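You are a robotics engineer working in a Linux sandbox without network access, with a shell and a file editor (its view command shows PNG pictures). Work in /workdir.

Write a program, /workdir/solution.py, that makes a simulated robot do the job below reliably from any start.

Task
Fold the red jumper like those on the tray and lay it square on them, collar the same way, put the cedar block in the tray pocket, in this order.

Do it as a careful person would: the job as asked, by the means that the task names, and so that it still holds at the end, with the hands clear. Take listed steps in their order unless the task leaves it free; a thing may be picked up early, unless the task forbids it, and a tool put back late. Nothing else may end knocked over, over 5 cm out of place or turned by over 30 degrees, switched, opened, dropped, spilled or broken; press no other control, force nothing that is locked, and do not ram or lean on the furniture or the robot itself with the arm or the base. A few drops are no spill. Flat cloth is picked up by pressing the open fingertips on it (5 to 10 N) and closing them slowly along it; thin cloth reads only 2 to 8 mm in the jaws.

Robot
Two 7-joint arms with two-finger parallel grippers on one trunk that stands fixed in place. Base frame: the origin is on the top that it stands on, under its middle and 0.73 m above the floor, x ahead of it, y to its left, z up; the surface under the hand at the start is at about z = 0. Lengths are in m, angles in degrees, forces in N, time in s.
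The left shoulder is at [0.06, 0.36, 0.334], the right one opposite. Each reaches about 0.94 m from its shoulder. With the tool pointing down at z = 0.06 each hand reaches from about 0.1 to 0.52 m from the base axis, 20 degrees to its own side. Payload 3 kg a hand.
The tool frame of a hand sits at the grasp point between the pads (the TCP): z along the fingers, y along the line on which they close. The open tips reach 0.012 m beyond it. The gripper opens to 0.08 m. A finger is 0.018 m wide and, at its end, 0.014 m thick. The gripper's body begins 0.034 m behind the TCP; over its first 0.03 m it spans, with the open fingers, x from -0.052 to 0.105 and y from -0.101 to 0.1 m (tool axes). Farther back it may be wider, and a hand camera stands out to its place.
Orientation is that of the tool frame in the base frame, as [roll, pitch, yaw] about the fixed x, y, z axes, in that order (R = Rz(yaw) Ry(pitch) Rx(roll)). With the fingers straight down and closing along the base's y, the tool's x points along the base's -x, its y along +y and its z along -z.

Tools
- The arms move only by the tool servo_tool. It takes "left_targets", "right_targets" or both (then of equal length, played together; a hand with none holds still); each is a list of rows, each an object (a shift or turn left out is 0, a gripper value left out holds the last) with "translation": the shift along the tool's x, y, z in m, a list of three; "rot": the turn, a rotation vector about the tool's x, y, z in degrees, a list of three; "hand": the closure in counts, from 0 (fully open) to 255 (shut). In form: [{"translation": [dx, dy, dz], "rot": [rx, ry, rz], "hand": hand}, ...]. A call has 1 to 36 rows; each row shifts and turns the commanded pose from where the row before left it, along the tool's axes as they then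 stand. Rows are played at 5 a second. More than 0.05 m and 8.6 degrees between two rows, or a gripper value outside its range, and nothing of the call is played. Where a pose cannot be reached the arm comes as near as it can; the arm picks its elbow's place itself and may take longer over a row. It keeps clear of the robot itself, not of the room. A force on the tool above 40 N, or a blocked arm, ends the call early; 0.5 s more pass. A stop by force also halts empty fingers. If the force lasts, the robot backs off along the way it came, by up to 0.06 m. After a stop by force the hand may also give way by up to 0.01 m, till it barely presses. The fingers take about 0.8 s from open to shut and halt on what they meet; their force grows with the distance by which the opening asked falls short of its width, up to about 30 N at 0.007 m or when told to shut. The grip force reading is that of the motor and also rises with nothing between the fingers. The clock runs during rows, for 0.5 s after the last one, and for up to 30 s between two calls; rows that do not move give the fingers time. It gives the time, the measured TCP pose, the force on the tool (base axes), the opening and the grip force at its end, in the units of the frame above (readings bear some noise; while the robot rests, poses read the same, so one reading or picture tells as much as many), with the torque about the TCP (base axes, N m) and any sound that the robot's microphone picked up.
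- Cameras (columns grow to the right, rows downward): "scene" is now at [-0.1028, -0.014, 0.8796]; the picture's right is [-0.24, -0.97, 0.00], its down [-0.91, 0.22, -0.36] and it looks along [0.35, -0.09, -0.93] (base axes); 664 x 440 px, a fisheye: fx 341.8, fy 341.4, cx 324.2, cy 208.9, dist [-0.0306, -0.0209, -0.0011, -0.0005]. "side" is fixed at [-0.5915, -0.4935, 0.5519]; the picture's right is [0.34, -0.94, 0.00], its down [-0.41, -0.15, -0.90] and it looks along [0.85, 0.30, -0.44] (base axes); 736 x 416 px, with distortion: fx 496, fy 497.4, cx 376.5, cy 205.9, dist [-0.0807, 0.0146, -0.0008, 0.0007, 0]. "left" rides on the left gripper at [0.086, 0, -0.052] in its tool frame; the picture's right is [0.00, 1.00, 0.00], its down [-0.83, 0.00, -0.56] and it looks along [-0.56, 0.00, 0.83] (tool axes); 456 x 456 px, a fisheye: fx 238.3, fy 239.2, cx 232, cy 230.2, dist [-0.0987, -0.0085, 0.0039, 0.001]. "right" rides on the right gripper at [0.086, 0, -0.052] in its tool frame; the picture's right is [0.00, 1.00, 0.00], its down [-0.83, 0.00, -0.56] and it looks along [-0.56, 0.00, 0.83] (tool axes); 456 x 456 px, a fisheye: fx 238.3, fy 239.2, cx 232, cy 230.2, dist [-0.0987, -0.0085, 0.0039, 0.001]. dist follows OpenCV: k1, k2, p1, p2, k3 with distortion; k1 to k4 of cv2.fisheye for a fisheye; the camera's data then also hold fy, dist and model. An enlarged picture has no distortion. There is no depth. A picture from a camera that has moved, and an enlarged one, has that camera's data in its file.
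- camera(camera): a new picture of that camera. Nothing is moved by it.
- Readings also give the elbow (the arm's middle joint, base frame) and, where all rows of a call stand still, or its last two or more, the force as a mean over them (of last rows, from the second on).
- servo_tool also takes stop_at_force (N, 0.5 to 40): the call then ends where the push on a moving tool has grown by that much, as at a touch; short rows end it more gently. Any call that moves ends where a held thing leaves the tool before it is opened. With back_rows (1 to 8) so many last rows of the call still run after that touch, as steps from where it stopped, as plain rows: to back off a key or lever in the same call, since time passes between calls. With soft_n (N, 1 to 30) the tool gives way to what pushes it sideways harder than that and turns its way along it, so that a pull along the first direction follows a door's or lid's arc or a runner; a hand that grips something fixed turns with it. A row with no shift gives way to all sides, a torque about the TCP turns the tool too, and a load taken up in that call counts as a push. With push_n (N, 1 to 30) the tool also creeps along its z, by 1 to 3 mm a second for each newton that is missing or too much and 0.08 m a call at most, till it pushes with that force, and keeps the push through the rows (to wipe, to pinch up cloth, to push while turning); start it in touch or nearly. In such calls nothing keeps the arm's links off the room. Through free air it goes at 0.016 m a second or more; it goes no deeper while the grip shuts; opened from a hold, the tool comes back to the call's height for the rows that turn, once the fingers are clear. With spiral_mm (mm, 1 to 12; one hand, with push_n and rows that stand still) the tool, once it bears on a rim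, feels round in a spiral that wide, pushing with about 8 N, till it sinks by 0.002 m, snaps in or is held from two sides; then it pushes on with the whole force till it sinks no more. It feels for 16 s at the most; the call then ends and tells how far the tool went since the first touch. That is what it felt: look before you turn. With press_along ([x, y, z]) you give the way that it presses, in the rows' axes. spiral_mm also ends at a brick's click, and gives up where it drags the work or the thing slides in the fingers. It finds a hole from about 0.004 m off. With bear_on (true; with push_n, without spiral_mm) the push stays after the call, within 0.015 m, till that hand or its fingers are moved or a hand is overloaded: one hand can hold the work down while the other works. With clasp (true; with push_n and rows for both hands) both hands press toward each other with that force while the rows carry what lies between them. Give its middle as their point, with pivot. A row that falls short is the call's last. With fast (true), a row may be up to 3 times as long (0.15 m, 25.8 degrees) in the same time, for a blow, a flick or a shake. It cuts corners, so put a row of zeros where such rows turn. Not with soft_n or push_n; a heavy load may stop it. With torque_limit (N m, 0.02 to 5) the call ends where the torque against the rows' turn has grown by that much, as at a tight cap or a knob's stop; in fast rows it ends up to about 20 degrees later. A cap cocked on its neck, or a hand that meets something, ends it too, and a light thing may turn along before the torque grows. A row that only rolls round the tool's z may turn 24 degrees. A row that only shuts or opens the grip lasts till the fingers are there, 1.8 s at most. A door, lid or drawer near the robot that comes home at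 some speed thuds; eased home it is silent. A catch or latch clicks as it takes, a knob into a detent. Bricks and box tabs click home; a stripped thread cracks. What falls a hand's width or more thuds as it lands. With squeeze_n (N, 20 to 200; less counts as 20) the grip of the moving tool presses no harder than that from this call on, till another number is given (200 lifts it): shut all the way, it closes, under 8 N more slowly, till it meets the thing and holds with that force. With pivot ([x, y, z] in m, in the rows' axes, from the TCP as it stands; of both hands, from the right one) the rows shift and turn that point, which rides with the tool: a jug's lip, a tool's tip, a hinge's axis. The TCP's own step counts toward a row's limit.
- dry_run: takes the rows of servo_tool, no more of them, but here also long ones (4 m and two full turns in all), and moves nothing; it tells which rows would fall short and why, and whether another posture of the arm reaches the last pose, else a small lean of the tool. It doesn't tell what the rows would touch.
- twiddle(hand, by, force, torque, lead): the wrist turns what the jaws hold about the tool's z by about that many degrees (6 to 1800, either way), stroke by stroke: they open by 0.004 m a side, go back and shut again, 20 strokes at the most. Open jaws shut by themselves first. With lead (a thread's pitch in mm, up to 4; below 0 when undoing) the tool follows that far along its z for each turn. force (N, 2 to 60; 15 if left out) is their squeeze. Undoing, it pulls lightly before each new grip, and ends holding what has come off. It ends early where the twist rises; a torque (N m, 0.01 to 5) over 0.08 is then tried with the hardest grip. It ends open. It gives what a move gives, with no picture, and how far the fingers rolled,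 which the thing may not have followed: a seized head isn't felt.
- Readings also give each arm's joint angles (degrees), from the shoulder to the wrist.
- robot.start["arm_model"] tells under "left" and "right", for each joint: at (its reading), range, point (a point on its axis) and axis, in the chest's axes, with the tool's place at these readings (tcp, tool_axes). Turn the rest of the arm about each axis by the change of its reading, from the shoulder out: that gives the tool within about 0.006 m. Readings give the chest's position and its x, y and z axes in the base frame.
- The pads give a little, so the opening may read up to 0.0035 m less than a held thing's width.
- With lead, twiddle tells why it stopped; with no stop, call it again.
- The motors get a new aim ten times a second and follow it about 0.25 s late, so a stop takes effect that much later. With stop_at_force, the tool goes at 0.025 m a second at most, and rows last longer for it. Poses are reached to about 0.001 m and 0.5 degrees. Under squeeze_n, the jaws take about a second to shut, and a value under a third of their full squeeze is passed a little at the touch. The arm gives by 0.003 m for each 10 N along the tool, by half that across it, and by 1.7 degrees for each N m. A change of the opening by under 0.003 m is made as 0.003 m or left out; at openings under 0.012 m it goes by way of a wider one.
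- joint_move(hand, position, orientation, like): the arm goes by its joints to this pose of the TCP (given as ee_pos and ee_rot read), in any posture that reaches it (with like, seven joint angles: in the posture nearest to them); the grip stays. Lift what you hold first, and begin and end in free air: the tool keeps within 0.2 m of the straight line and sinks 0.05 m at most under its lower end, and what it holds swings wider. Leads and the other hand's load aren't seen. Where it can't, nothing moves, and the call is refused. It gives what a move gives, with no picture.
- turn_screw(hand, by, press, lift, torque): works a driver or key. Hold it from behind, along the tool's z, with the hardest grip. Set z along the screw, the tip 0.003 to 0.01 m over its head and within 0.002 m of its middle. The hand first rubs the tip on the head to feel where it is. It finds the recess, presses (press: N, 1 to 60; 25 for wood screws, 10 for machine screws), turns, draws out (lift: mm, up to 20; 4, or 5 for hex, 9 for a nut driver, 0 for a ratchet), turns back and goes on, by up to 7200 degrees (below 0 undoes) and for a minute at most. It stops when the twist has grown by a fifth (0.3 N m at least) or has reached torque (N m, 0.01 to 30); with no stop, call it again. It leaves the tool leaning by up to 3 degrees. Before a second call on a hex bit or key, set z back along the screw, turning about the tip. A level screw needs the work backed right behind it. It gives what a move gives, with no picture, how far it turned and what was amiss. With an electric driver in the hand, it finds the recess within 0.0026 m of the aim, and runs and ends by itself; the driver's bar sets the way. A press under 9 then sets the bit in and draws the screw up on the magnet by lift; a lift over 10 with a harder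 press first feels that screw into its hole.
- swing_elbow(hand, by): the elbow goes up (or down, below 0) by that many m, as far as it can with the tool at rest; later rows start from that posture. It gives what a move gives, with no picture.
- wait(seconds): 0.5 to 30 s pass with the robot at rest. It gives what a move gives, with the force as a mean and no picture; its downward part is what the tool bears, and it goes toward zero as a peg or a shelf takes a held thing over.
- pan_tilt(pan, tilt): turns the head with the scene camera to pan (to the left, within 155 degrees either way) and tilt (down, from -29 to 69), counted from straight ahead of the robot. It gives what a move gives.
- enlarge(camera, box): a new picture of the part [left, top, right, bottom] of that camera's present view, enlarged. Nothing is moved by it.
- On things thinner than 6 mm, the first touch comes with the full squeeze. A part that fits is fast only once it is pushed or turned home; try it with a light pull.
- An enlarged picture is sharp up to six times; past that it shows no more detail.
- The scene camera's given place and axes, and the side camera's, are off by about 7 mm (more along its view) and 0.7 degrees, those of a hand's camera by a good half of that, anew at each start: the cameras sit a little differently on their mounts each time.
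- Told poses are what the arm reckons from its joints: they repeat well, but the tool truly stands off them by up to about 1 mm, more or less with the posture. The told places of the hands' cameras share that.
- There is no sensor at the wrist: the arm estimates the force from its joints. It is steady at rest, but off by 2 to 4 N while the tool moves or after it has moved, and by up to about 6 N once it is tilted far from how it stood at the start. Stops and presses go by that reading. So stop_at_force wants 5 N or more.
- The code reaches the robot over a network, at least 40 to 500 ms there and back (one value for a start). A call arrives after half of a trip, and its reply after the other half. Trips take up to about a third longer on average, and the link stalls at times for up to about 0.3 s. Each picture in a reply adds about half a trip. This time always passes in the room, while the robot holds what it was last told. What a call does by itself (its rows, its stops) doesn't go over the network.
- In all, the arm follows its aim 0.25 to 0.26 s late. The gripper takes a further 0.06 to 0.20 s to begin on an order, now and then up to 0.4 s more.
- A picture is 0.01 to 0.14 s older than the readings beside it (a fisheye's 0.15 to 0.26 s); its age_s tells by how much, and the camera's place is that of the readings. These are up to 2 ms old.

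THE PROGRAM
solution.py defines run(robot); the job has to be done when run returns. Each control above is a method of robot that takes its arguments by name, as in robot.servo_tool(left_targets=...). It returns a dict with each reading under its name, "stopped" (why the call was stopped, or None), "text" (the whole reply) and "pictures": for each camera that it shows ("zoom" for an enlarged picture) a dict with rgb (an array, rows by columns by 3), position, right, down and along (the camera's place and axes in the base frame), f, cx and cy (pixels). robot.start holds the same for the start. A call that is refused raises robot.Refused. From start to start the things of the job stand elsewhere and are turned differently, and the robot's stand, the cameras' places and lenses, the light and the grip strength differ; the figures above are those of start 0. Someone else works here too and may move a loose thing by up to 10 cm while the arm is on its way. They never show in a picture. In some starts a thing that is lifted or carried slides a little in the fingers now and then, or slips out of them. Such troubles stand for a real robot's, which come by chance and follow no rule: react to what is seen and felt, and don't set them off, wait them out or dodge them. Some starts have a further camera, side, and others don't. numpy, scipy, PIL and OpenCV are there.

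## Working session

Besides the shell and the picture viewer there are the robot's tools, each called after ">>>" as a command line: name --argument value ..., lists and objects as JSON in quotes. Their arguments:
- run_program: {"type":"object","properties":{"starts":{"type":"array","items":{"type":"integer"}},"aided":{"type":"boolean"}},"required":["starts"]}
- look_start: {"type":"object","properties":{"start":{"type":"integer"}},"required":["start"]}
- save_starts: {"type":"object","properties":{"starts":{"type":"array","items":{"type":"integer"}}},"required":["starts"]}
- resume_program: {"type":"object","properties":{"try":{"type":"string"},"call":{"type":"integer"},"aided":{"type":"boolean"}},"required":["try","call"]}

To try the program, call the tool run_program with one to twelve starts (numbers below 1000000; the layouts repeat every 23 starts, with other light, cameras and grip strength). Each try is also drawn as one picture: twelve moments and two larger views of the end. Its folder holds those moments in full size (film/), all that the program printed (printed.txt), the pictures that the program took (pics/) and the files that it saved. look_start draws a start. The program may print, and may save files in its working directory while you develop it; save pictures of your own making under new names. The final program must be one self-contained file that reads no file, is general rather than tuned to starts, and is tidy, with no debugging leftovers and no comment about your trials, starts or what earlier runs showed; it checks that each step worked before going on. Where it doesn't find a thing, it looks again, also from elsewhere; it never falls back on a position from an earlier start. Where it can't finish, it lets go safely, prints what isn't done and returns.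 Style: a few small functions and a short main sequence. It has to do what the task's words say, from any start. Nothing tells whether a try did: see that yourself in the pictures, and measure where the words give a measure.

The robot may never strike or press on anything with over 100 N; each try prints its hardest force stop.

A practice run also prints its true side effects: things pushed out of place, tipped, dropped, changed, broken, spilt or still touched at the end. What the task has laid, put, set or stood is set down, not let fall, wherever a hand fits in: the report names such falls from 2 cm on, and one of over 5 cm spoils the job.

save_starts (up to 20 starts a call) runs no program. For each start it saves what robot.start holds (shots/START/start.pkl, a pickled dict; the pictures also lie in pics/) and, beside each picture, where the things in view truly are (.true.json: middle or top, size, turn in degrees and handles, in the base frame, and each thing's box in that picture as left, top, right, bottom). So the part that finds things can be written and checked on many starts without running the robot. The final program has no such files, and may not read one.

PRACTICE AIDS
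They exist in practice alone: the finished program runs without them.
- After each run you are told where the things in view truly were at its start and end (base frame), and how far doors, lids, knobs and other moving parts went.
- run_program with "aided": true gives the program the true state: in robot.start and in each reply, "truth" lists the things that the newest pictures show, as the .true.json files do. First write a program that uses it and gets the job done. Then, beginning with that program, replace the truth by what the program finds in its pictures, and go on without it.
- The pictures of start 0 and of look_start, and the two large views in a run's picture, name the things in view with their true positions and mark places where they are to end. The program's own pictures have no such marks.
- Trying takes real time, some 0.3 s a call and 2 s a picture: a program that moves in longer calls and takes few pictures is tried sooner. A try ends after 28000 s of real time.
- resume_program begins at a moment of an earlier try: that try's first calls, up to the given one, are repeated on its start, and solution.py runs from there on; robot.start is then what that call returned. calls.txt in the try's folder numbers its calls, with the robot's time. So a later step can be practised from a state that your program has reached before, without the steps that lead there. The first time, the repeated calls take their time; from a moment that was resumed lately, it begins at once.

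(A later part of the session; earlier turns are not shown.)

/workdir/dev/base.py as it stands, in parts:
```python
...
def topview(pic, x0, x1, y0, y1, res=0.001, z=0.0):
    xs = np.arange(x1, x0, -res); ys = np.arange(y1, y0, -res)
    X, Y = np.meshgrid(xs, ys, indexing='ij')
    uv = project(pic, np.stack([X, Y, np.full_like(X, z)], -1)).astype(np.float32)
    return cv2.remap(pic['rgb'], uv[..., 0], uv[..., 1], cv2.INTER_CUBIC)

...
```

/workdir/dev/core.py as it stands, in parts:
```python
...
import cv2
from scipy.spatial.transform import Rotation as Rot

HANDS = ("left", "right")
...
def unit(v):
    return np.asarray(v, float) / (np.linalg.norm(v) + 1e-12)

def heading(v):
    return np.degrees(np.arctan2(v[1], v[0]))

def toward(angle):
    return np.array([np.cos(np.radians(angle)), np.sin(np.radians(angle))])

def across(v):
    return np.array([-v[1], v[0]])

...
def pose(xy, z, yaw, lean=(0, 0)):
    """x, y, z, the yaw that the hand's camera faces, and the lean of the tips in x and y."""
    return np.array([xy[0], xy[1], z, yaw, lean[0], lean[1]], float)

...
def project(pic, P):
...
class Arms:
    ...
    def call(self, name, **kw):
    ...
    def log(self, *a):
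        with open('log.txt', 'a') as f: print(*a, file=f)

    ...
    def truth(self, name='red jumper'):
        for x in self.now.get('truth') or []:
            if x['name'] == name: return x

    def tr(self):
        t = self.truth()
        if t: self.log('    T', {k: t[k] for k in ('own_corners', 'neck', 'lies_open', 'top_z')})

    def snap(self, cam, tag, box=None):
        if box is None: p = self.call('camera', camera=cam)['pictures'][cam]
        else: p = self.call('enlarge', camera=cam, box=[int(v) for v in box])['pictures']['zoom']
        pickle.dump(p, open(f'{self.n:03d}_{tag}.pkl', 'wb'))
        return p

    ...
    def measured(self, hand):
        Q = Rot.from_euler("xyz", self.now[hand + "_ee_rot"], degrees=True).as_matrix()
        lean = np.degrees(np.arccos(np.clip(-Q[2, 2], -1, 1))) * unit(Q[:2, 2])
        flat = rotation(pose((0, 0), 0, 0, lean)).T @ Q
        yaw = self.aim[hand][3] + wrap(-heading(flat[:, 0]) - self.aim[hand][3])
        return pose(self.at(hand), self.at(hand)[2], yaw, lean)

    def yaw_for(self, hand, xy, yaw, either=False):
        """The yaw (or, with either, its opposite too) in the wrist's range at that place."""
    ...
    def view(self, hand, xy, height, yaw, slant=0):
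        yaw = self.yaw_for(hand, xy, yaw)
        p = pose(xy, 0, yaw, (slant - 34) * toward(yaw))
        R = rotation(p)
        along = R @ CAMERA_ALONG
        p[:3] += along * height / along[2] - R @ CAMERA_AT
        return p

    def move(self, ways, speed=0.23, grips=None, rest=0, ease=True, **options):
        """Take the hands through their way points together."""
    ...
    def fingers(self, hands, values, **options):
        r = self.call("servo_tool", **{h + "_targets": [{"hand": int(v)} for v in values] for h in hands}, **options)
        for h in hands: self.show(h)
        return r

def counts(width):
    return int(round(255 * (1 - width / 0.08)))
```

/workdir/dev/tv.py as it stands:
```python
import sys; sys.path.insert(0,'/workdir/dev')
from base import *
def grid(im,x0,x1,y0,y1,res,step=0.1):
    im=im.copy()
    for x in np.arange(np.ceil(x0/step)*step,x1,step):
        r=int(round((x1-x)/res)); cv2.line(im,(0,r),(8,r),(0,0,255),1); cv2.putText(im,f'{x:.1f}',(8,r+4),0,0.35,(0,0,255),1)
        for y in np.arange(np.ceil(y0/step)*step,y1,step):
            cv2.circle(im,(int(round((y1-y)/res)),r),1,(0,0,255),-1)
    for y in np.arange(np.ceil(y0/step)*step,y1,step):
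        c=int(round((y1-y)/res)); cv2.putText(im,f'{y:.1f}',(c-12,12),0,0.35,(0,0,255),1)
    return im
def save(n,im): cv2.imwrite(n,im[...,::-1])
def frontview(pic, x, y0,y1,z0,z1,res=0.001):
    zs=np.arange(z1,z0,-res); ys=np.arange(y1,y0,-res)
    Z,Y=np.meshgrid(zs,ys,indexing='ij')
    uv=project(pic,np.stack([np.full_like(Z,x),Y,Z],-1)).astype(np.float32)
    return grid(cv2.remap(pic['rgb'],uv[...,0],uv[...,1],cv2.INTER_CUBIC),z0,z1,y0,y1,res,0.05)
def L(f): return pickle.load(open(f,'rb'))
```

View /workdir/tmp/m.png

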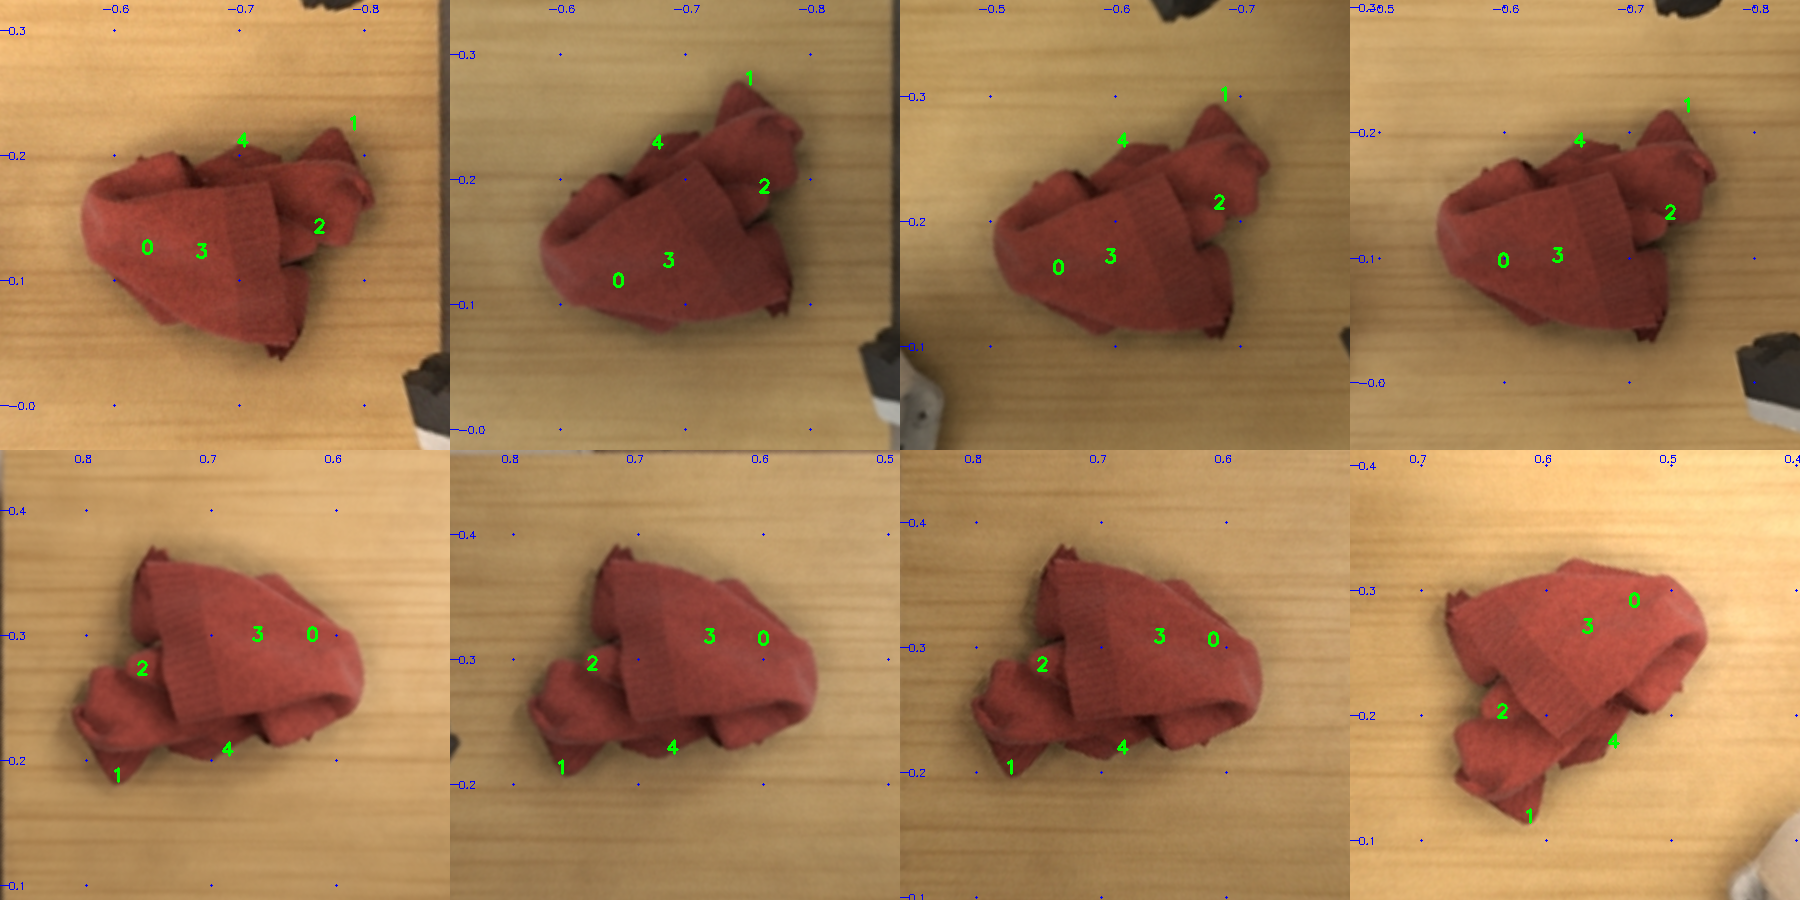

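```bash
cd /workdir && cat > dev/see.py <<'E'


CELL = 0.002
XS, YS = np.arange(-0.3, 0.8, CELL), np.arange(-1.0, 1.0, CELL)
GRID = np.stack(np.meshgrid(XS, YS, indexing="ij"), -1)


def from_above(pic, grid=GRID, z=0.003):
    """The picture as it would look from straight above, and where it holds anything."""
    uv = project(pic, np.dstack([grid, np.full(grid.shape[:2], z)])).astype(np.float32)
    rgb = cv2.remap(pic["rgb"], uv[..., 0], uv[..., 1], cv2.INTER_LINEAR)
    return rgb, rgb.max(-1) > 12


def chroma(rgb):
    logs = np.log(cv2.GaussianBlur(rgb.astype(np.float32), (0, 0), 0.8) + 4)
    return logs[..., 0] - logs[..., 1], logs[..., 1] - logs[..., 2]


def largest(mask):
    n, labels, stats, _ = cv2.connectedComponentsWithStats(mask.astype(np.uint8))
    return labels == 1 + np.argmax(stats[1:, 4]) if n > 1 else mask


class Cloth:
    def __init__(self, pic, z=0.003):
        self.rgb, seen = from_above(pic, z=z)
        a, b = chroma(self.rgb)
        wood = seen & (b > 0.25) & (a > 0.05) & (a < b) & (np.linalg.norm(GRID - pic["position"][:2], axis=-1) < 0.35)
        a, b = a - np.median(a[wood]), b - np.median(b[wood])
        red = (seen & (a - b > 0.42) & (a > 0.25) & (b < -0.08)).astype(np.uint8)
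        red = cv2.morphologyEx(red, cv2.MORPH_OPEN, np.ones((3, 3), np.uint8))
        self.mask = ndimage.binary_fill_holes(largest(cv2.morphologyEx(red, cv2.MORPH_CLOSE, np.ones((3, 3), np.uint8))))
        self.points = GRID[self.mask]

    def farthest(self, way):
        reach = self.points @ np.asarray(way, float)
        return self.points[reach > reach.max() - 0.002].mean(0)

    def end(self, start):
        """The tip that lies farthest from start, and the way from it into the cloth."""
        far = np.linalg.norm(self.points - start, axis=1)
        tip = self.points[far > far.max() - 0.003].mean(0)
        near = self.points[np.linalg.norm(self.points - tip, axis=1) < 0.07]
        return tip, unit(near.mean(0) - tip)

    def thickest(self):
        depth = cv2.distanceTransform(self.mask.astype(np.uint8), cv2.DIST_L2, 5)
        return GRID[depth > 0.9 * depth.max()].mean(0)
E
sed -i 's/^from scipy.spatial.transform import Rotation as Rot/from scipy import ndimage\nfrom scipy.spatial.transform import Rotation as Rot/' dev/core.py
cat > dev/lib.py <<'E'
import sys, glob, json, pickle
sys.path.insert(0,'/workdir/dev')
exec(open('/workdir/dev/core.py').read()); exec(open('/workdir/dev/see.py').read())
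from tv import grid, save, L, topview, frontview
def px(box,res,p): return (int(round((box[3]-p[1])/res)), int(round((box[1]-p[0])/res)))
def draw(pic, box, res=0.001, pts=(), cloth=None, z=0.003, label=''):
    im=np.ascontiguousarray(grid(topview(pic,*box,res,z),*box,res))
    if cloth is not None:
        cs,_=cv2.findContours(cloth.mask.astype(np.uint8),cv2.RETR_LIST,cv2.CHAIN_APPROX_NONE)
        for c in cs:
            for j,i in c[::3,0]: 
                u,v=px(box,res,GRID[i,j])
                if 0<=v<im.shape[0] and 0<=u<im.shape[1]: im[v,u]=(0,255,255)
    for k,p in enumerate(pts):
        cv2.circle(im,px(box,res,p),3,(0,255,0),-1)
    cv2.putText(im,label,(30,32),0,0.55,(0,255,0),2)
    return im
def tile(ims,cols,out='/workdir/tmp/m.png'):
    H=max(m.shape[0] for m in ims); W=max(m.shape[1] for m in ims)
    o=np.zeros((H*((len(ims)+cols-1)//cols),W*cols,3),np.uint8)
    for k,m in enumerate(ims): o[k//cols*H:k//cols*H+m.shape[0],k%cols*W:k%cols*W+m.shape[1]]=m
    save(out,o)
E
cat > tmp/a.py <<'E'
exec(open('/workdir/dev/lib.py').read())
ims=[]
for s in (0,1,4,5,2,3,6,12):
    p=L(sorted(glob.glob(f'runs/006_start{s}/*_heap.pkl'))[0])
    t=time.time(); c=Cloth(p,0.01); m=c.thickest(); tip,d=c.end(m); print(time.time()-t, len(c.points)*CELL**2)
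    box=(m[0]-0.18,m[0]+0.18,m[1]-0.18,m[1]+0.18)
    ims.append(draw(p,box,0.001,[m,tip,tip+0.03*d],c,0.01))
for s in (0,1,4,6):
    p=L(sorted(glob.glob(f'runs/006_start{s}/*_laid.pkl'))[0])
    c=Cloth(p); m=c.thickest(); print(len(c.points)*CELL**2)
    box=(m[0]-0.36,m[0]+0.36,m[1]-0.36,m[1]+0.36)
    ims.append(draw(p,box,0.002,[c.farthest([1,.45]),c.farthest([1,-.45])],c))
tile(ims,4)
E
python3 tmp/a.py
```

```text
0.13266324996948242 0.026052
0.09839701652526855 0.02584
0.1079401969909668 0.02502
0.09969568252563477 0.024676
0.10437464714050293 0.02616
0.10447311401367188 0.025332
0.11555910110473633 0.025612
0.11125588417053223 0.026788
0.08387599999999999
0.081996
0.080984
0.083544
```

View /workdir/tmp/m.png

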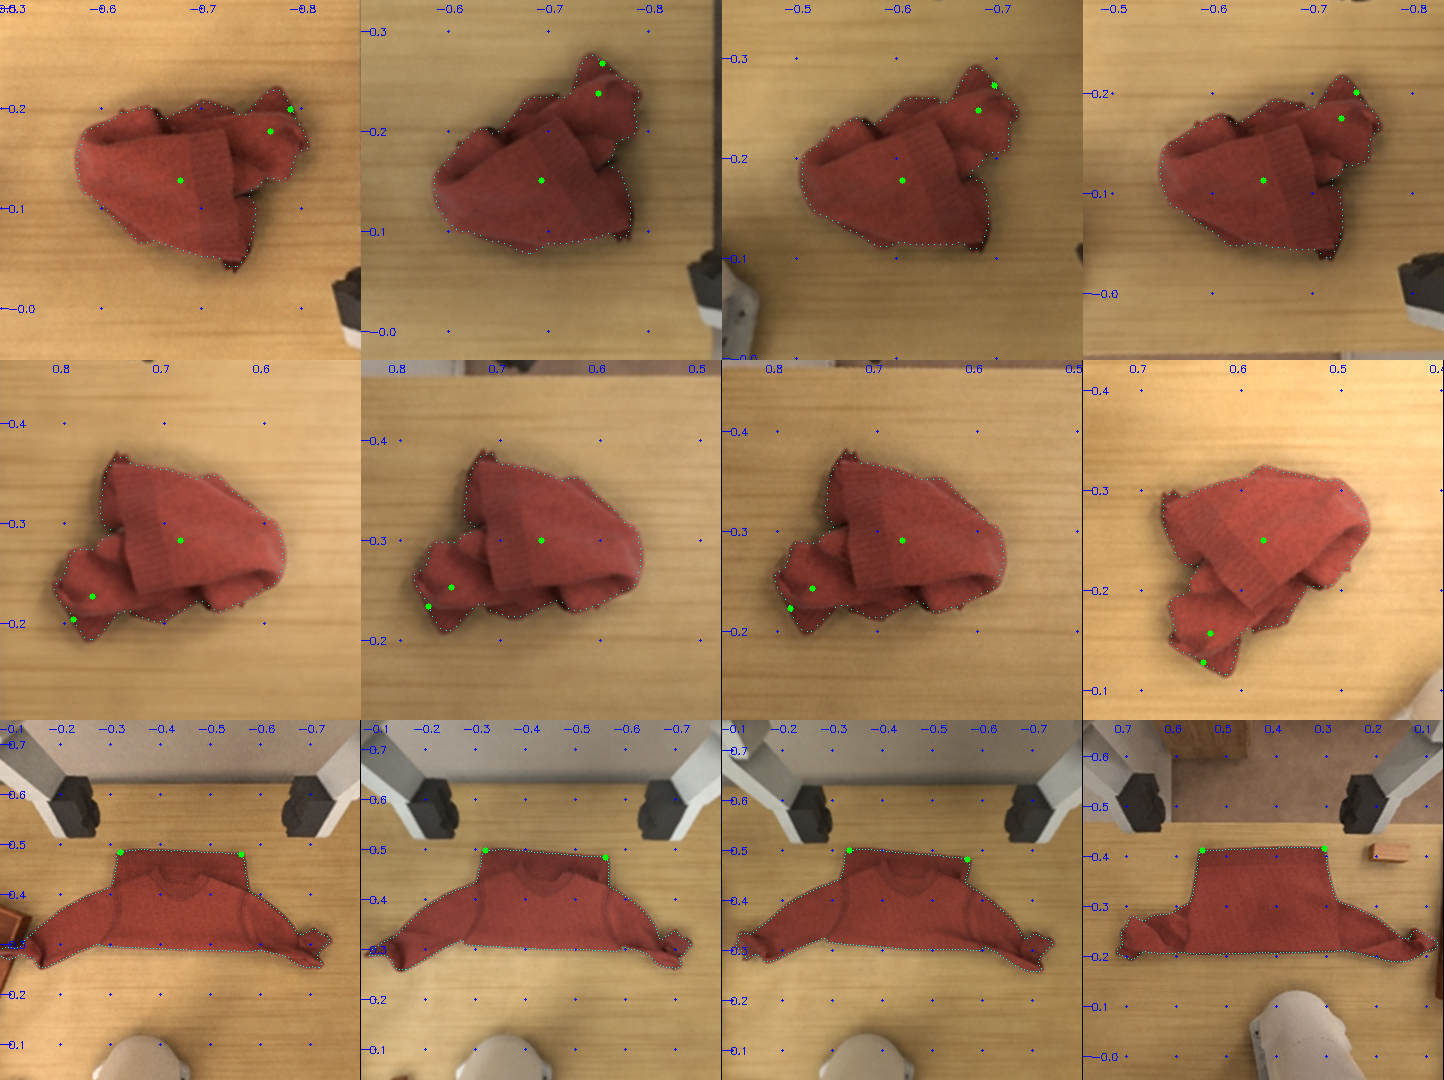

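```bash
cd /workdir && python3 - <<'E'
s=open('dev/see.py').read()
s=s.replace('''        far = np.linalg.norm(self.points - start, axis=1)
        tip = self.points[far > far.max() - 0.003].mean(0)
        near = self.points[np.linalg.norm(self.points - tip, axis=1) < 0.07]
''','''        full = cv2.GaussianBlur(self.mask.astype(np.float32), (0, 0), 0.015 / CELL)[self.mask]
        tip = self.points[np.argmax(np.linalg.norm(self.points - start, axis=1) - 0.1 * full)]
        near = self.points[np.linalg.norm(self.points - tip, axis=1) < 0.04]
''')
s+='''
    def cuff(self, way):
        """The middle of the end that reaches farthest that way, and the way from it along the sleeve."""
        tip = self.farthest(way)
        gap = np.linalg.norm(self.points - tip, axis=1)
        inward = unit(self.points[(gap > 0.06) & (gap < 0.11)].mean(0) - self.points[gap < 0.06].mean(0))
        near = self.points[gap < 0.08]
        depth = near @ inward
        return near[depth < depth.min() + 0.03].mean(0), inward
'''
open('dev/see.py','w').write(s)
E
cat > dev/e6.py <<'E'


UP = np.array([0, 0, 1., 0, 0, 0])

def pinch(b, spots, width=0.06, via=0.08):
    b.move({h: [p + UP*via, p + UP*0.024] for h, p in spots.items()}, grips={h: counts(width) for h in spots})
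    c = counts(width)
    b.fingers(list(spots), [c, c+1, c+2] + list(np.linspace(c, 255, 6)[1:]), push_n=6)

def setup(robot):
    b = Arms(robot)
    b.start = int(os.getcwd().split('start')[-1])
    b.sg = sg = 1 if b.start % 23 in (2,3,6,8,12,15,17,19) else -1
    b.near, b.far = ('left','right') if sg>0 else ('right','left')
    b.edge = 0.62 if sg < 0 else {8: 0.435, 15: 0.44}.get(b.start % 23, 0.47)
    for h in HANDS: b.aim[h] = b.measured(h)
    return b

def look(b, xy, tag, height=0.45, clear=True):
    ways = {b.near: [b.aim[b.near] + UP*0.08, b.view(b.near, xy, height, 0)]}
    if clear:
        f = b.aim[b.far]
        ways[b.far] = [f + UP*0.08, pose([0.33, -b.sg*0.02], 0.3, 90*b.sg)]
    b.move(ways, grips={h: 0 for h in ways}); b.tr()
    return Cloth(b.snap(b.near, tag))

def peek(b, tag):
    if 'side' in b.robot.start['pictures'] or b.start % 23 in (): b.snap('side', tag)
    b.snap('scene', tag)

def to_s1(b):
    sg, near, far = b.sg, b.near, b.far
    c = np.array(b.truth()['centre'])[:2]
    blk = b.truth('cedar block')
    b.move({near: [b.view(near, c, 0.36, 0)], far: [b.view(far, [0.27, 0.02*sg], 0.42, 90*sg)]})
    cl = Cloth(b.snap(near, 'heap'), 0.01); b.snap(far, 'tray')
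    if sg > 0:
        p = np.array(blk['centre'])[:2]; y = b.yaw_for(far, p, blk['yaw'], True)
        b.move({far: [pose(p, 0.1, y), pose(p, 0.016, y)]}); b.fingers([far], [255])
        q = np.array([-0.02, 0.16]); y = b.yaw_for(far, q, 90)
        b.move({far: [b.aim[far] + UP*0.1]})
        p = np.array([0.33, -0.32])
        b.move({far: [pose([0.33, -0.1], 0.16, 0), pose([0.39, -0.33], 0.12, 0), pose([0.39, -0.33], 0.017, 0)]}); b.fingers([far], [0])
        b.move({far: [b.aim[far] + UP*0.15, pose([0.33, -0.1], 0.3, 90)]})
    tip, d = cl.end(cl.thickest())
    g = tip + d*0.008
    pinch(b, {near: pose(g, 0, b.yaw_for(near, g, heading(d), True))}, width=0.035, via=0.1)
    y = b.aim[near][3]
    X = min(0.5, b.edge - 0.09)
    y0, y1 = (0.76, 0.17) if sg > 0 else (-0.08, -0.74)
    y2 = b.yaw_for(near, [X, sg*0.45], 90, True)
    b.move({near: [pose(g, 0.3, y), pose([X, sg*0.55], 0.70, y2), pose([X, y0], 0.69, y2)],
            far: [pose([0.33, -sg*0.15], 0.3, 90*sg)]*3}, speed=0.22); b.tr()
    b.move({near: [pose([X, y1], 0.03, y2)]}, speed=0.2)
    b.fingers([near], [100])
    cl = look(b, [X-0.02, sg*0.44], 'stretched', 0.5, False)
    spots = {}
    for h, s in ((near, sg), (far, -sg)):
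        g, d = cl.cuff([0, s])
        b.log('cuff', h, g, d)
        yaw = b.yaw_for(h, g, heading(-d*s*sg))
        spots[h] = pose(g, 0, yaw, -12*toward(yaw) if h == far else (0, 0))
    pinch(b, spots, 0.05)
    X0, X1, Y = 0.53, (0.2 if sg > 0 else 0.23), 0.42
    def both(x, z, half, lean, zf=None):
        return {far: [pose([x, sg*(Y-half)], zf or z, 90*sg, [0, sg*lean])], near: [pose([x, sg*(Y+half)], z, 90*sg, [0, -sg*lean*0.6])]}
    def chain(*w): return {h: sum([x[h] for x in w], []) for h in HANDS}
    b.move(chain(both(X, 0.2, 0.31, 10), both(X0, 0.36, 0.325, 30)), rest=2); b.tr()
    b.call('pan_tilt', pan=sg*35, tilt=62)
    peek(b, 'T')
    b.move(chain(both(X1+0.2, 0.26, 0.325, 30), both(X1+0.03, 0.09, 0.325, 15, 0.11), both(X1, 0.035, 0.315, 0, 0.085)), speed=0.15); b.tr()
    b.fingers(HANDS, [100])
    return look(b, [X1+0.1, sg*Y], 'S1')

def side_hold(b, cl, cap_w, hem_w):
    sg, near, far = b.sg, b.near, b.far
    cf, cn = cl.farthest([1, -0.45*sg]), cl.farthest([1, 0.45*sg])
    u = unit(cf - cn); v = across(u) * np.sign(across(u)[0]); m = (cf + cn) / 2
    U, V = (cl.points - m) @ u, (cl.points - m) @ v
    b.log('hem', cf, cn, np.linalg.norm(cf - cn), 'depth', V[np.abs(U) < 0.05].min())
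    top = V[np.abs(U - 0.168) < 0.003].max()
    cap = m + u*0.168 + v*(top - 0.02)
    b.log('cap', cap, top)
    a = heading(v)
    pinch(b, {near: pose(cap, 0, a)}, cap_w)
    b.move({near: [pose(cap + [0, sg*0.02], 0.08, a), pose(cap + [-0.03, sg*0.11], 0.11, a + 45*sg, [0, -sg*25])],
            far: [b.aim[far], b.view(far, cf, 0.26, 180*sg, 10)]}, speed=0.15); b.tr()
    c2 = Cloth(b.snap(far, 'hemcorner')); peek(b, 'peel')
    sel = c2.points[np.linalg.norm(c2.points - cf, axis=1) < 0.06]
    corner = sel[np.argmax(sel @ (u + v))]
    b.log('corner', corner, 'was', cf)
    g = corner - u*0.014 - v*0.012
    pinch(b, {far: pose(g, 0, b.yaw_for(far, g, a + 180))}, hem_w, 0.06)
    b.snap(far, 'hemheld')
    return cap, g

def run(robot):
    b = setup(robot)
    sg, near, far = b.sg, b.near, b.far
    k = b.start // 23
    cl = to_s1(b)
    cap, g = side_hold(b, cl, 0.04, [0.04, 0.03, 0.05][k % 3])
    YH, S = (0.22 if sg > 0 else 0.27), 0.29
    XF = min(0.25, b.edge - 0.255)
    X0 = 0.55
    def both(x, z, dx=0.0, dz=0.045, lx=0.0, ly=25, y=0.0):
        return {far: [pose([x, sg*(YH+y)], z, 90*sg, [lx, sg*20])], near: [pose([x + dx, sg*(YH+S+y)], z + dz, 90*sg, [lx, -sg*ly])]}
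    def chain(*w): return {h: sum([x[h] for x in w], []) for h in HANDS}
    first = {far: [pose([g[0], sg*(YH+0.02)], 0.13, 135*sg, [0, sg*10])], near: [pose([g[0]-0.04, sg*(YH+0.24)], 0.2, 70*sg, [0, -sg*25])]}
    b.move(chain(first, both(0.45, 0.3), both(X0, 0.5, y=-0.13)), speed=0.18, rest=2); b.tr()
    peek(b, 'sidehold')
    b.move(chain(both(X0-0.02, 0.29), both(XF+0.05, 0.075, lx=-20), both(XF-0.01, 0.04, lx=-22)), speed=0.15); b.tr()
    peek(b, 'down')
    b.move(chain(both(XF+0.015, 0.04, 0.025, 0.03, lx=-22, ly=20), both(XF+0.035, 0.036, 0.04, 0.004, lx=-20, ly=20)), speed=0.08); b.tr()
    peek(b, 'flap')
    b.fingers(HANDS, [180])
    b.move({h: [b.aim[h] + [0.02, 0, 0.06, 0, 0, 0]] for h in HANDS})
    look(b, [XF+0.13, sg*(YH+0.16)], 'flap1', 0.42)
    peek(b, 'end')
E
cat dev/core.py dev/see.py dev/e6.py > solution.py && python3 -c "import ast;ast.parse(open('solution.py').read())" && python3 - <<'E'
import os
print([ (s, os.path.exists(f'/workdir/shots/{s}/pics/000_side.png')) for s in range(40)])
E
```

```text
[(0, True), (1, True), (2, True), (3, True), (4, True), (5, True), (6, True), (7, True), (8, True), (9, True), (10, True), (11, True), (12, True), (13, True), (14, True), (15, True), (16, True), (17, True), (18, True), (19, True), (20, True), (21, True), (22, True), (23, True), (24, True), (25, True), (26, True), (27, True), (28, True), (29, True), (30, True), (31, True), (32, True), (33, True), (34, True), (35, True), (36, True), (37, True), (38, True), (39, True)]
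```

>>> run_program --starts '[0,24,50,5,30,55,2,26,52,8,35,61]' --aided true

```text
start 0: the program ran to its end; ended at 83 s after 44 calls; force stops 1, the hardest at 40 N; side effects: none; picture: runs/008_start0/film.png
truly, at the start (base frame, m): red jumper middle [0.144, -0.689, 0.023], its own corners (two of the hem, then the upper outer ends) [[0.121, -0.622, 0.003], [0.22, -0.787, 0.003], [0.138, -0.76, 0.035], [0.118, -0.665, 0.001]], the middle of its top edge [0.207, -0.698, 0.004], 19% lying open; cedar block middle [0.006, -0.122, 0.011], turned 39.0 degrees; tray pocket top [0.372, -0.019, 0.006], turned -111.0 degrees; knitwear tray middle [0.259, 0.025, 0.015], turned -111.0 degrees
truly, at the end (base frame, m): red jumper middle [0.426, -0.409, 0.013], its own corners (two of the hem, then the upper outer ends) [[0.293, -0.323, 0.004], [0.459, -0.732, 0.005], [0.525, -0.48, 0.001], [0.351, -0.276, 0.008]], the middle of its top edge [0.488, -0.333, 0.017], 40% lying open; cedar block middle [0.006, -0.122, 0.011], turned 39.0 degrees; tray pocket top [0.372, -0.019, 0.006], turned -111.0 degrees; folded grey jumper middle [0.203, 0.041, 0.044], turned -110.0 degrees; knitwear tray middle [0.259, 0.025, 0.015], turned -111.0 degrees; folded cream jumper middle [0.208, 0.046, 0.019], turned -113.0 degrees

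start 24: the program ran to its end; ended at 99 s after 44 calls; force stops 0; side effects: none; picture: runs/008_start24/film.png
truly, at the start (base frame, m): red jumper middle [0.163, -0.692, 0.023], its own corners (two of the hem, then the upper outer ends) [[0.114, -0.642, 0.003], [0.275, -0.747, 0.003], [0.189, -0.759, 0.035], [0.13, -0.682, 0.001]], the middle of its top edge [0.224, -0.673, 0.004], 19% lying open; cedar block middle [0.013, -0.156, 0.011], turned 9.0 degrees; tray pocket top [0.369, 0.094, 0.006], turned -90.0 degrees
truly, at the end (base frame, m): red jumper middle [0.262, -0.376, 0.009], its own corners (two of the hem, then the upper outer ends) [[0.308, -0.121, 0.006], [0.241, -0.742, 0.024], [0.22, -0.474, 0.02], [0.267, -0.211, 0.001]], the middle of its top edge [0.329, -0.357, 0.013], 56% lying open; cedar block middle [0.013, -0.156, 0.011], turned 9.0 degrees; tray pocket top [0.369, 0.094, 0.006], turned -90.0 degrees; knitwear tray middle [0.248, 0.095, 0.015], turned -90.0 degrees; folded grey jumper middle [0.19, 0.09, 0.044], turned -89.0 degrees; folded cream jumper middle [0.196, 0.098, 0.019], turned -92.0 degrees; skein peg middle [0.247, -0.32, -0.257], turned -90.0 degrees; skein peg middle [0.327, -0.32, -0.257], turned -90.0 degrees; skein peg middle [0.247, -0.41, -0.257], turned -90.0 degrees; skein peg middle [0.327, -0.41, -0.257], turned -90.0 degrees

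start 50: the program ran to its end; ended at 85 s after 44 calls; force stops 0; side effects: none; picture: runs/008_start50/film.png
truly, at the start (base frame, m): red jumper middle [0.197, -0.608, 0.023], its own corners (two of the hem, then the upper outer ends) [[0.158, -0.55, 0.003], [0.297, -0.683, 0.003], [0.21, -0.679, 0.035], [0.167, -0.592, 0.001]], the middle of its top edge [0.26, -0.601, 0.004], 19% lying open; cedar block middle [0.0, -0.117, 0.011], turned -96.0 degrees; tray pocket top [0.391, 0.06, 0.006], turned -89.0 degrees
truly, at the end (base frame, m): red jumper middle [0.256, -0.352, 0.007], its own corners (two of the hem, then the upper outer ends) [[0.302, -0.137, 0.002], [0.196, -0.731, 0.005], [0.305, -0.474, 0.006], [0.231, -0.168, 0.001]], the middle of its top edge [0.309, -0.309, 0.006], 62% lying open; cedar block middle [0.0, -0.117, 0.011], turned -96.0 degrees; tray pocket top [0.391, 0.06, 0.006], turned -89.0 degrees; knitwear tray middle [0.27, 0.057, 0.015], turned -89.0 degrees; folded grey jumper middle [0.212, 0.05, 0.044], turned -87.0 degrees; folded cream jumper middle [0.217, 0.058, 0.019], turned -90.0 degrees

start 5: the program crashed; ended at 80 s after 26 calls; force stops 2, the hardest at 40 N; side effects: jumper is still touched; picture: runs/008_start5/film.png
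truly, at the start (base frame, m): red jumper middle [0.126, -0.657, 0.023], its own corners (two of the hem, then the upper outer ends) [[0.093, -0.595, 0.003], [0.217, -0.742, 0.003], [0.131, -0.729, 0.035], [0.097, -0.638, 0.001]], the middle of its top edge [0.189, -0.656, 0.004], 19% lying open; cedar block middle [0.004, -0.183, 0.011], turned 82.0 degrees; tray pocket top [0.383, -0.03, 0.006], turned -93.0 degrees; knitwear tray middle [0.262, -0.023, 0.015], turned -93.0 degrees; folded grey jumper middle [0.204, -0.025, 0.044], turned -92.0 degrees; folded cream jumper middle [0.213, -0.017, 0.019], turned -95.0 degrees
truly, at the end (base frame, m): red jumper middle [0.273, -0.36, 0.013], its own corners (two of the hem, then the upper outer ends) [[0.364, -0.175, 0.058], [0.224, -0.73, 0.003], [0.296, -0.479, 0.008], [0.24, -0.17, 0.009]], the middle of its top edge [0.307, -0.315, 0.006], 62% lying open; cedar block middle [0.004, -0.183, 0.011], turned 82.0 degrees; tray pocket top [0.405, -0.036, 0.006], turned -91.0 degrees; knitwear tray middle [0.284, -0.034, 0.015], turned -91.0 degrees; folded grey jumper middle [0.225, -0.037, 0.044], turned -90.0 degrees; folded cream jumper middle [0.232, -0.03, 0.019], turned -93.0 degrees; skein peg middle [0.327, -0.32, -0.257], turned -90.0 degrees; skein peg middle [0.247, -0.32, -0.257], turned -90.0 degrees; swift foot middle [0.262, -0.07, -0.297], turned -90.0 degrees; green work board middle [0.337, -0.07, -0.301], turned -90.0 degrees; skein peg middle [0.327, -0.41, -0.257], turned -90.0 degrees; skein peg middle [0.247, -0.41, -0.257], turned -90.0 degrees
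Traceback (most recent call last):
  File "solution.py", line 318, in run
    cap, g = side_hold(b, cl, 0.04, [0.04, 0.03, 0.05][k % 3])
             ~~~~~~~~~^^^^^^^^^^^^^^^^^^^^^^^^^^^^^^^^^^^^^^^^
  File "solution.py", line 306, in side_hold
    corner = sel[np.argmax(sel @ (u + v))]
                 ~~~~~~~~~^^^^^^^^^^^^^^^
ValueError: attempt to get argmax of an empty sequence

start 30: the program crashed; ended at 74 s after 26 calls; force stops 2, the hardest at 40 N; side effects: jumper is still touched; picture: runs/008_start30/film.png
truly, at the start (base frame, m): red jumper middle [0.14, -0.67, 0.023], its own corners (two of the hem, then the upper outer ends) [[0.121, -0.602, 0.003], [0.212, -0.772, 0.003], [0.131, -0.741, 0.035], [0.116, -0.645, 0.001]], the middle of its top edge [0.203, -0.682, 0.004], 19% lying open; cedar block middle [-0.001, -0.14, 0.011], turned -92.0 degrees; tray pocket top [0.368, -0.014, 0.006], turned -92.0 degrees; knitwear tray middle [0.247, -0.008, 0.015], turned -92.0 degrees; folded grey jumper middle [0.189, -0.011, 0.044], turned -91.0 degrees; folded cream jumper middle [0.197, -0.004, 0.019], turned -94.0 degrees
truly, at the end (base frame, m): red jumper middle [0.445, -0.54, 0.02], its own corners (two of the hem, then the upper outer ends) [[0.471, -0.385, 0.023], [0.237, -0.751, 0.003], [0.478, -0.685, 0.012], [0.518, -0.393, 0.032]], the middle of its top edge [0.569, -0.547, 0.002], 40% lying open; cedar block middle [-0.001, -0.14, 0.011], turned -92.0 degrees; tray pocket top [0.383, -0.006, 0.006], turned -90.0 degrees; knitwear tray middle [0.261, -0.007, 0.015], turned -90.0 degrees; folded grey jumper middle [0.203, -0.013, 0.044], turned -88.0 degrees; folded cream jumper middle [0.209, -0.005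, 0.019], turned -91.0 degrees
Traceback (most recent call last):
  File "solution.py", line 318, in run
    cap, g = side_hold(b, cl, 0.04, [0.04, 0.03, 0.05][k % 3])
             ~~~~~~~~~^^^^^^^^^^^^^^^^^^^^^^^^^^^^^^^^^^^^^^^^
  File "solution.py", line 306, in side_hold
    corner = sel[np.argmax(sel @ (u + v))]
                 ~~~~~~~~~^^^^^^^^^^^^^^^
ValueError: attempt to get argmax of an empty sequence

start 55: the program ran to its end; ended at 82 s after 44 calls; force stops 0; side effects: none; picture: runs/008_start55/film.png
truly, at the start (base frame, m): red jumper middle [0.181, -0.647, 0.023], its own corners (two of the hem, then the upper outer ends) [[0.169, -0.578, 0.003], [0.24, -0.756, 0.003], [0.163, -0.717, 0.035], [0.159, -0.62, 0.001]], the middle of its top edge [0.241, -0.666, 0.004], 19% lying open; cedar block middle [0.031, -0.15, 0.011], turned 177.0 degrees; tray pocket top [0.35, 0.006, 0.006], turned -91.0 degrees; knitwear tray middle [0.229, 0.007, 0.015], turned -91.0 degrees; folded grey jumper middle [0.171, 0.002, 0.044], turned -89.0 degrees; folded cream jumper middle [0.177, 0.01, 0.019], turned -92.0 degrees
truly, at the end (base frame, m): red jumper middle [0.295, -0.386, 0.009], its own corners (two of the hem, then the upper outer ends) [[0.315, -0.158, 0.005], [0.199, -0.726, 0.004], [0.329, -0.473, 0.004], [0.363, -0.389, 0.007]], the middle of its top edge [0.336, -0.306, 0.005], 51% lying open; cedar block middle [0.031, -0.15, 0.011], turned 177.0 degrees; tray pocket top [0.35, 0.006, 0.006], turned -91.0 degrees; knitwear tray middle [0.229, 0.007, 0.015], turned -91.0 degrees; folded grey jumper middle [0.171, 0.002, 0.044], turned -89.0 degrees; folded cream jumper middle [0.177, 0.01, 0.019], turned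 -92.0 degrees; skein peg middle [0.327, -0.32, -0.257], turned -90.0 degrees; skein peg middle [0.247, -0.32, -0.257], turned -90.0 degrees

start 2: the program ran to its end; ended at 117 s after 50 calls; force stops 1, the hardest at 40 N; side effects: none; picture: runs/008_start2/film.png
truly, at the start (base frame, m): red jumper middle [0.268, 0.689, 0.023], its own corners (two of the hem, then the upper outer ends) [[0.296, 0.624, 0.003], [0.183, 0.78, 0.003], [0.268, 0.76, 0.035], [0.296, 0.668, 0.001]], the middle of its top edge [0.204, 0.692, 0.004], 18% lying open; cedar block middle [0.408, 0.178, 0.011], turned -119.0 degrees; tray pocket top [0.141, -0.059, 0.006], turned 96.0 degrees; folded grey jumper middle [0.319, -0.034, 0.044], turned 98.0 degrees; folded cream jumper middle [0.317, -0.048, 0.019], turned 95.0 degrees
truly, at the end (base frame, m): red jumper middle [0.248, 0.477, 0.007], its own corners (two of the hem, then the upper outer ends) [[0.22, 0.748, 0.002], [0.224, 0.095, 0.002], [0.29, 0.345, 0.001], [0.215, 0.647, 0.001]], the middle of its top edge [0.287, 0.508, 0.002], 63% lying open; cedar block middle [0.39, 0.253, 0.011], turned -125.0 degrees; tray pocket top [0.141, -0.059, 0.006], turned 96.0 degrees; folded grey jumper middle [0.319, -0.034, 0.044], turned 98.0 degrees; folded cream jumper middle [0.317, -0.048, 0.019], turned 95.0 degrees; knitwear tray middle [0.262, -0.046, 0.015], turned 96.0 degrees

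start 26: the program ran to its end; ended at 88 s after 50 calls; force stops 0; side effects: none; picture: runs/008_start26/film.png
truly, at the start (base frame, m): red jumper middle [0.287, 0.67, 0.023], its own corners (two of the hem, then the upper outer ends) [[0.311, 0.604, 0.003], [0.208, 0.766, 0.003], [0.291, 0.741, 0.035], [0.313, 0.647, 0.001]], the middle of its top edge [0.223, 0.677, 0.004], 19% lying open; cedar block middle [0.371, 0.134, 0.011], turned 21.0 degrees; tray pocket top [0.12, -0.032, 0.006], turned 83.0 degrees; folded grey jumper middle [0.299, -0.048, 0.044], turned 84.0 degrees; folded cream jumper middle [0.291, -0.055, 0.019], turned 82.0 degrees; knitwear tray middle [0.241, -0.046, 0.015], turned 83.0 degrees
truly, at the end (base frame, m): red jumper middle [0.214, 0.463, 0.011], its own corners (two of the hem, then the upper outer ends) [[0.201, 0.751, 0.005], [0.218, 0.105, 0.013], [0.176, 0.343, 0.001], [0.221, 0.638, 0.018]], the middle of its top edge [0.152, 0.495, 0.002], 51% lying open; cedar block middle [0.388, -0.328, 0.011], turned -1.0 degrees; tray pocket top [0.12, -0.032, 0.006], turned 83.0 degrees; folded grey jumper middle [0.299, -0.048, 0.044], turned 84.0 degrees; folded cream jumper middle [0.291, -0.055, 0.019], turned 82.0 degrees; knitwear tray middle [0.241, -0.046, 0.015], turned 83.0 degrees

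start 52: the program crashed; ended at 68 s after 26 calls; force stops 1, the hardest at 40 N; side effects: none; picture: runs/008_start52/film.png
truly, at the start (base frame, m): red jumper middle [0.278, 0.681, 0.023], its own corners (two of the hem, then the upper outer ends) [[0.302, 0.615, 0.003], [0.199, 0.777, 0.003], [0.282, 0.752, 0.035], [0.304, 0.658, 0.001]], the middle of its top edge [0.215, 0.688, 0.004], 19% lying open; cedar block middle [0.404, 0.185, 0.011], turned 87.0 degrees; tray pocket top [0.151, -0.033, 0.006], turned 86.0 degrees; folded grey jumper middle [0.33, -0.039, 0.044], turned 88.0 degrees; folded cream jumper middle [0.321, -0.046, 0.019], turned 85.0 degrees
truly, at the end (base frame, m): red jumper middle [0.278, 0.681, 0.023], its own corners (two of the hem, then the upper outer ends) [[0.302, 0.615, 0.003], [0.196, 0.775, 0.004], [0.282, 0.752, 0.035], [0.304, 0.658, 0.001]], the middle of its top edge [0.215, 0.688, 0.004], 19% lying open; cedar block middle [0.391, -0.332, 0.011], turned 0.0 degrees; folded grey jumper middle [0.33, -0.039, 0.044], turned 88.0 degrees; knitwear tray middle [0.272, -0.041, 0.015], turned 86.0 degrees; folded cream jumper middle [0.321, -0.046, 0.019], turned 85.0 degrees
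Traceback (most recent call last):
  File "solution.py", line 318, in run
    cap, g = side_hold(b, cl, 0.04, [0.04, 0.03, 0.05][k % 3])
             ~~~~~~~~~^^^^^^^^^^^^^^^^^^^^^^^^^^^^^^^^^^^^^^^^
  File "solution.py", line 297, in side_hold
    top = V[np.abs(U - 0.168) < 0.003].max()
ValueError: zero-size array to reduction operation maximum which has no identity

start 8: the program crashed; ended at 71 s after 26 calls; force stops 1, the hardest at 40 N; side effects: jumper on the floor; picture: runs/008_start8/film.png
truly, at the start (base frame, m): red jumper middle [0.258, 0.582, 0.023], its own corners (two of the hem, then the upper outer ends) [[0.291, 0.521, 0.003], [0.166, 0.667, 0.003], [0.252, 0.654, 0.035], [0.287, 0.564, 0.001]], the middle of its top edge [0.194, 0.581, 0.004], 19% lying open; cedar block middle [0.339, 0.055, 0.011], turned 35.0 degrees; tray pocket top [0.112, -0.125, 0.006], turned 88.0 degrees; folded grey jumper middle [0.291, -0.126, 0.044], turned 89.0 degrees; folded cream jumper middle [0.284, -0.133, 0.019], turned 87.0 degrees
truly, at the end (base frame, m): red jumper middle [0.445, 0.325, -0.72], its own corners (two of the hem, then the upper outer ends) [[0.542, 0.642, -0.728], [0.261, 0.143, -0.709], [0.354, 0.197, -0.729], [0.401, 0.442, -0.725]], the middle of its top edge [0.336, 0.322, -0.725], 54% lying open; cedar block middle [0.392, -0.33, 0.011], turned 0.0 degrees; tray pocket top [0.112, -0.125, 0.006], turned 88.0 degrees; folded grey jumper middle [0.291, -0.126, 0.044], turned 89.0 degrees; folded cream jumper middle [0.284, -0.133, 0.019], turned 87.0 degrees; knitwear tray middle [0.233, -0.129, 0.015], turned 88.0 degrees
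Traceback (most recent call last):
  File "solution.py", line 318, in run
    cap, g = side_hold(b, cl, 0.04, [0.04, 0.03, 0.05][k % 3])
             ~~~~~~~~~^^^^^^^^^^^^^^^^^^^^^^^^^^^^^^^^^^^^^^^^
  File "solution.py", line 293, in side_hold
    cf, cn = cl.farthest([1, -0.45*sg]), cl.farthest([1, 0.45*sg])
             ~~~~~~~~~~~^^^^^^^^^^^^^^^
  File "solution.py", line 196, in farthest
    return self.points[reach > reach.max() - 0.002].mean(0)
                               ~~~~~~~~~^^
ValueError: zero-size array to reduction operation maximum which has no identity

start 35: the program crashed; ended at 65 s after 26 calls; force stops 1, the hardest at 40 N; side effects: none; picture: runs/008_start35/film.png
truly, at the start (base frame, m): red jumper middle [0.232, 0.577, 0.023], its own corners (two of the hem, then the upper outer ends) [[0.287, 0.534, 0.003], [0.114, 0.618, 0.003], [0.198, 0.64, 0.035], [0.266, 0.572, 0.001]], the middle of its top edge [0.174, 0.551, 0.004], 19% lying open; cedar block middle [0.37, 0.164, 0.011], turned 79.0 degrees; tray pocket top [0.134, -0.065, 0.006], turned 85.0 degrees; folded grey jumper middle [0.313, -0.076, 0.044], turned 86.0 degrees; folded cream jumper middle [0.304, -0.083, 0.019], turned 83.0 degrees; knitwear tray middle [0.255, -0.076, 0.015], turned 85.0 degrees
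truly, at the end (base frame, m): red jumper middle [0.229, 0.575, 0.024], its own corners (two of the hem, then the upper outer ends) [[0.287, 0.534, 0.003], [0.172, 0.616, 0.042], [0.195, 0.638, 0.03], [0.266, 0.572, 0.001]], the middle of its top edge [0.173, 0.551, 0.003], 18% lying open; cedar block middle [0.39, -0.33, 0.011], turned 0.0 degrees; tray pocket top [0.134, -0.065, 0.006], turned 85.0 degrees; folded grey jumper middle [0.313, -0.076, 0.044], turned 86.0 degrees; folded cream jumper middle [0.304, -0.083, 0.019], turned 83.0 degrees; knitwear tray middle [0.255, -0.076, 0.015], turned 85.0 degrees
Traceback (most recent call last):
  File "solution.py", line 318, in run
    cap, g = side_hold(b, cl, 0.04, [0.04, 0.03, 0.05][k % 3])
             ~~~~~~~~~^^^^^^^^^^^^^^^^^^^^^^^^^^^^^^^^^^^^^^^^
  File "solution.py", line 297, in side_hold
    top = V[np.abs(U - 0.168) < 0.003].max()
ValueError: zero-size array to reduction operation maximum which has no identity

start 61: the program ran to its end; ended at 123 s after 50 calls; force stops 0; side effects: none; picture: runs/008_start61/film.png
truly, at the start (base frame, m): red jumper middle [0.232, 0.616, 0.023], its own corners (two of the hem, then the upper outer ends) [[0.242, 0.547, 0.003], [0.173, 0.726, 0.003], [0.25, 0.685, 0.035], [0.253, 0.589, 0.001]], the middle of its top edge [0.171, 0.636, 0.004], 19% lying open; cedar block middle [0.373, 0.129, 0.011], turned -94.0 degrees; tray pocket top [0.139, -0.088, 0.006], turned 100.0 degrees; folded grey jumper middle [0.315, -0.053, 0.044], turned 101.0 degrees; folded cream jumper middle [0.313, -0.072, 0.019], turned 98.0 degrees; knitwear tray middle [0.258, -0.068, 0.015], turned 100.0 degrees
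truly, at the end (base frame, m): red jumper middle [0.247, 0.475, 0.008], its own corners (two of the hem, then the upper outer ends) [[0.302, 0.723, 0.005], [0.237, 0.093, 0.007], [0.24, 0.356, 0.001], [0.224, 0.649, 0.014]], the middle of its top edge [0.215, 0.517, 0.002], 63% lying open; cedar block middle [0.388, -0.33, 0.011], turned -180.0 degrees; tray pocket top [0.139, -0.088, 0.006], turned 100.0 degrees; folded grey jumper middle [0.315, -0.053, 0.044], turned 101.0 degrees; folded cream jumper middle [0.313, -0.072, 0.019], turned 98.0 degrees; knitwear tray middle [0.258, -0.068, 0.015], turned 100.0 degrees
```

```bash
cd /workdir && cat > dev/ov.py <<'E'
exec(open('/workdir/dev/lib.py').read())
# usage: ov.py RUN tag[,tag] [res] [cols] [starts]
run,tags=sys.argv[1],sys.argv[2].split(',')
res=float(sys.argv[3]) if len(sys.argv)>3 else 0.002
cols=int(sys.argv[4]) if len(sys.argv)>4 else 4
only=[int(v) for v in sys.argv[5].split(',')] if len(sys.argv)>5 else None
ims=[]
for d in sorted(glob.glob(f'/workdir/runs/{run}_*'),key=lambda d:(int(d.split('start')[-1].split('_')[0])%23 in (2,3,6,8,12,15,17,19),int(d.split('start')[-1].split('_')[0]))):
    s=int(d.split('start')[-1].split('_')[0]); B=s%23 in (2,3,6,8,12,15,17,19)
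    if only and s not in only: continue
    for tag in tags:
        for f in sorted(glob.glob(f'{d}/*_{tag}.pkl')):
            box=(0.05,0.55,0.0,0.88) if B else (0.15,0.65,-0.88,0.0)
            if os.environ.get('BOX'):
                x0,x1,y0,y1=eval(os.environ['BOX']); box=(x0,x1,y0,y1) if B else (x0+0.05,x1+0.05,-y1,-y0)
            ims.append(draw(L(f),box,res,label=f'{s} {os.path.basename(f)[:-4]}'))
tile(ims,cols); print(len(ims))
E
python3 dev/ov.py 008 stretched,S1 0.002 4
```

```text
24
```

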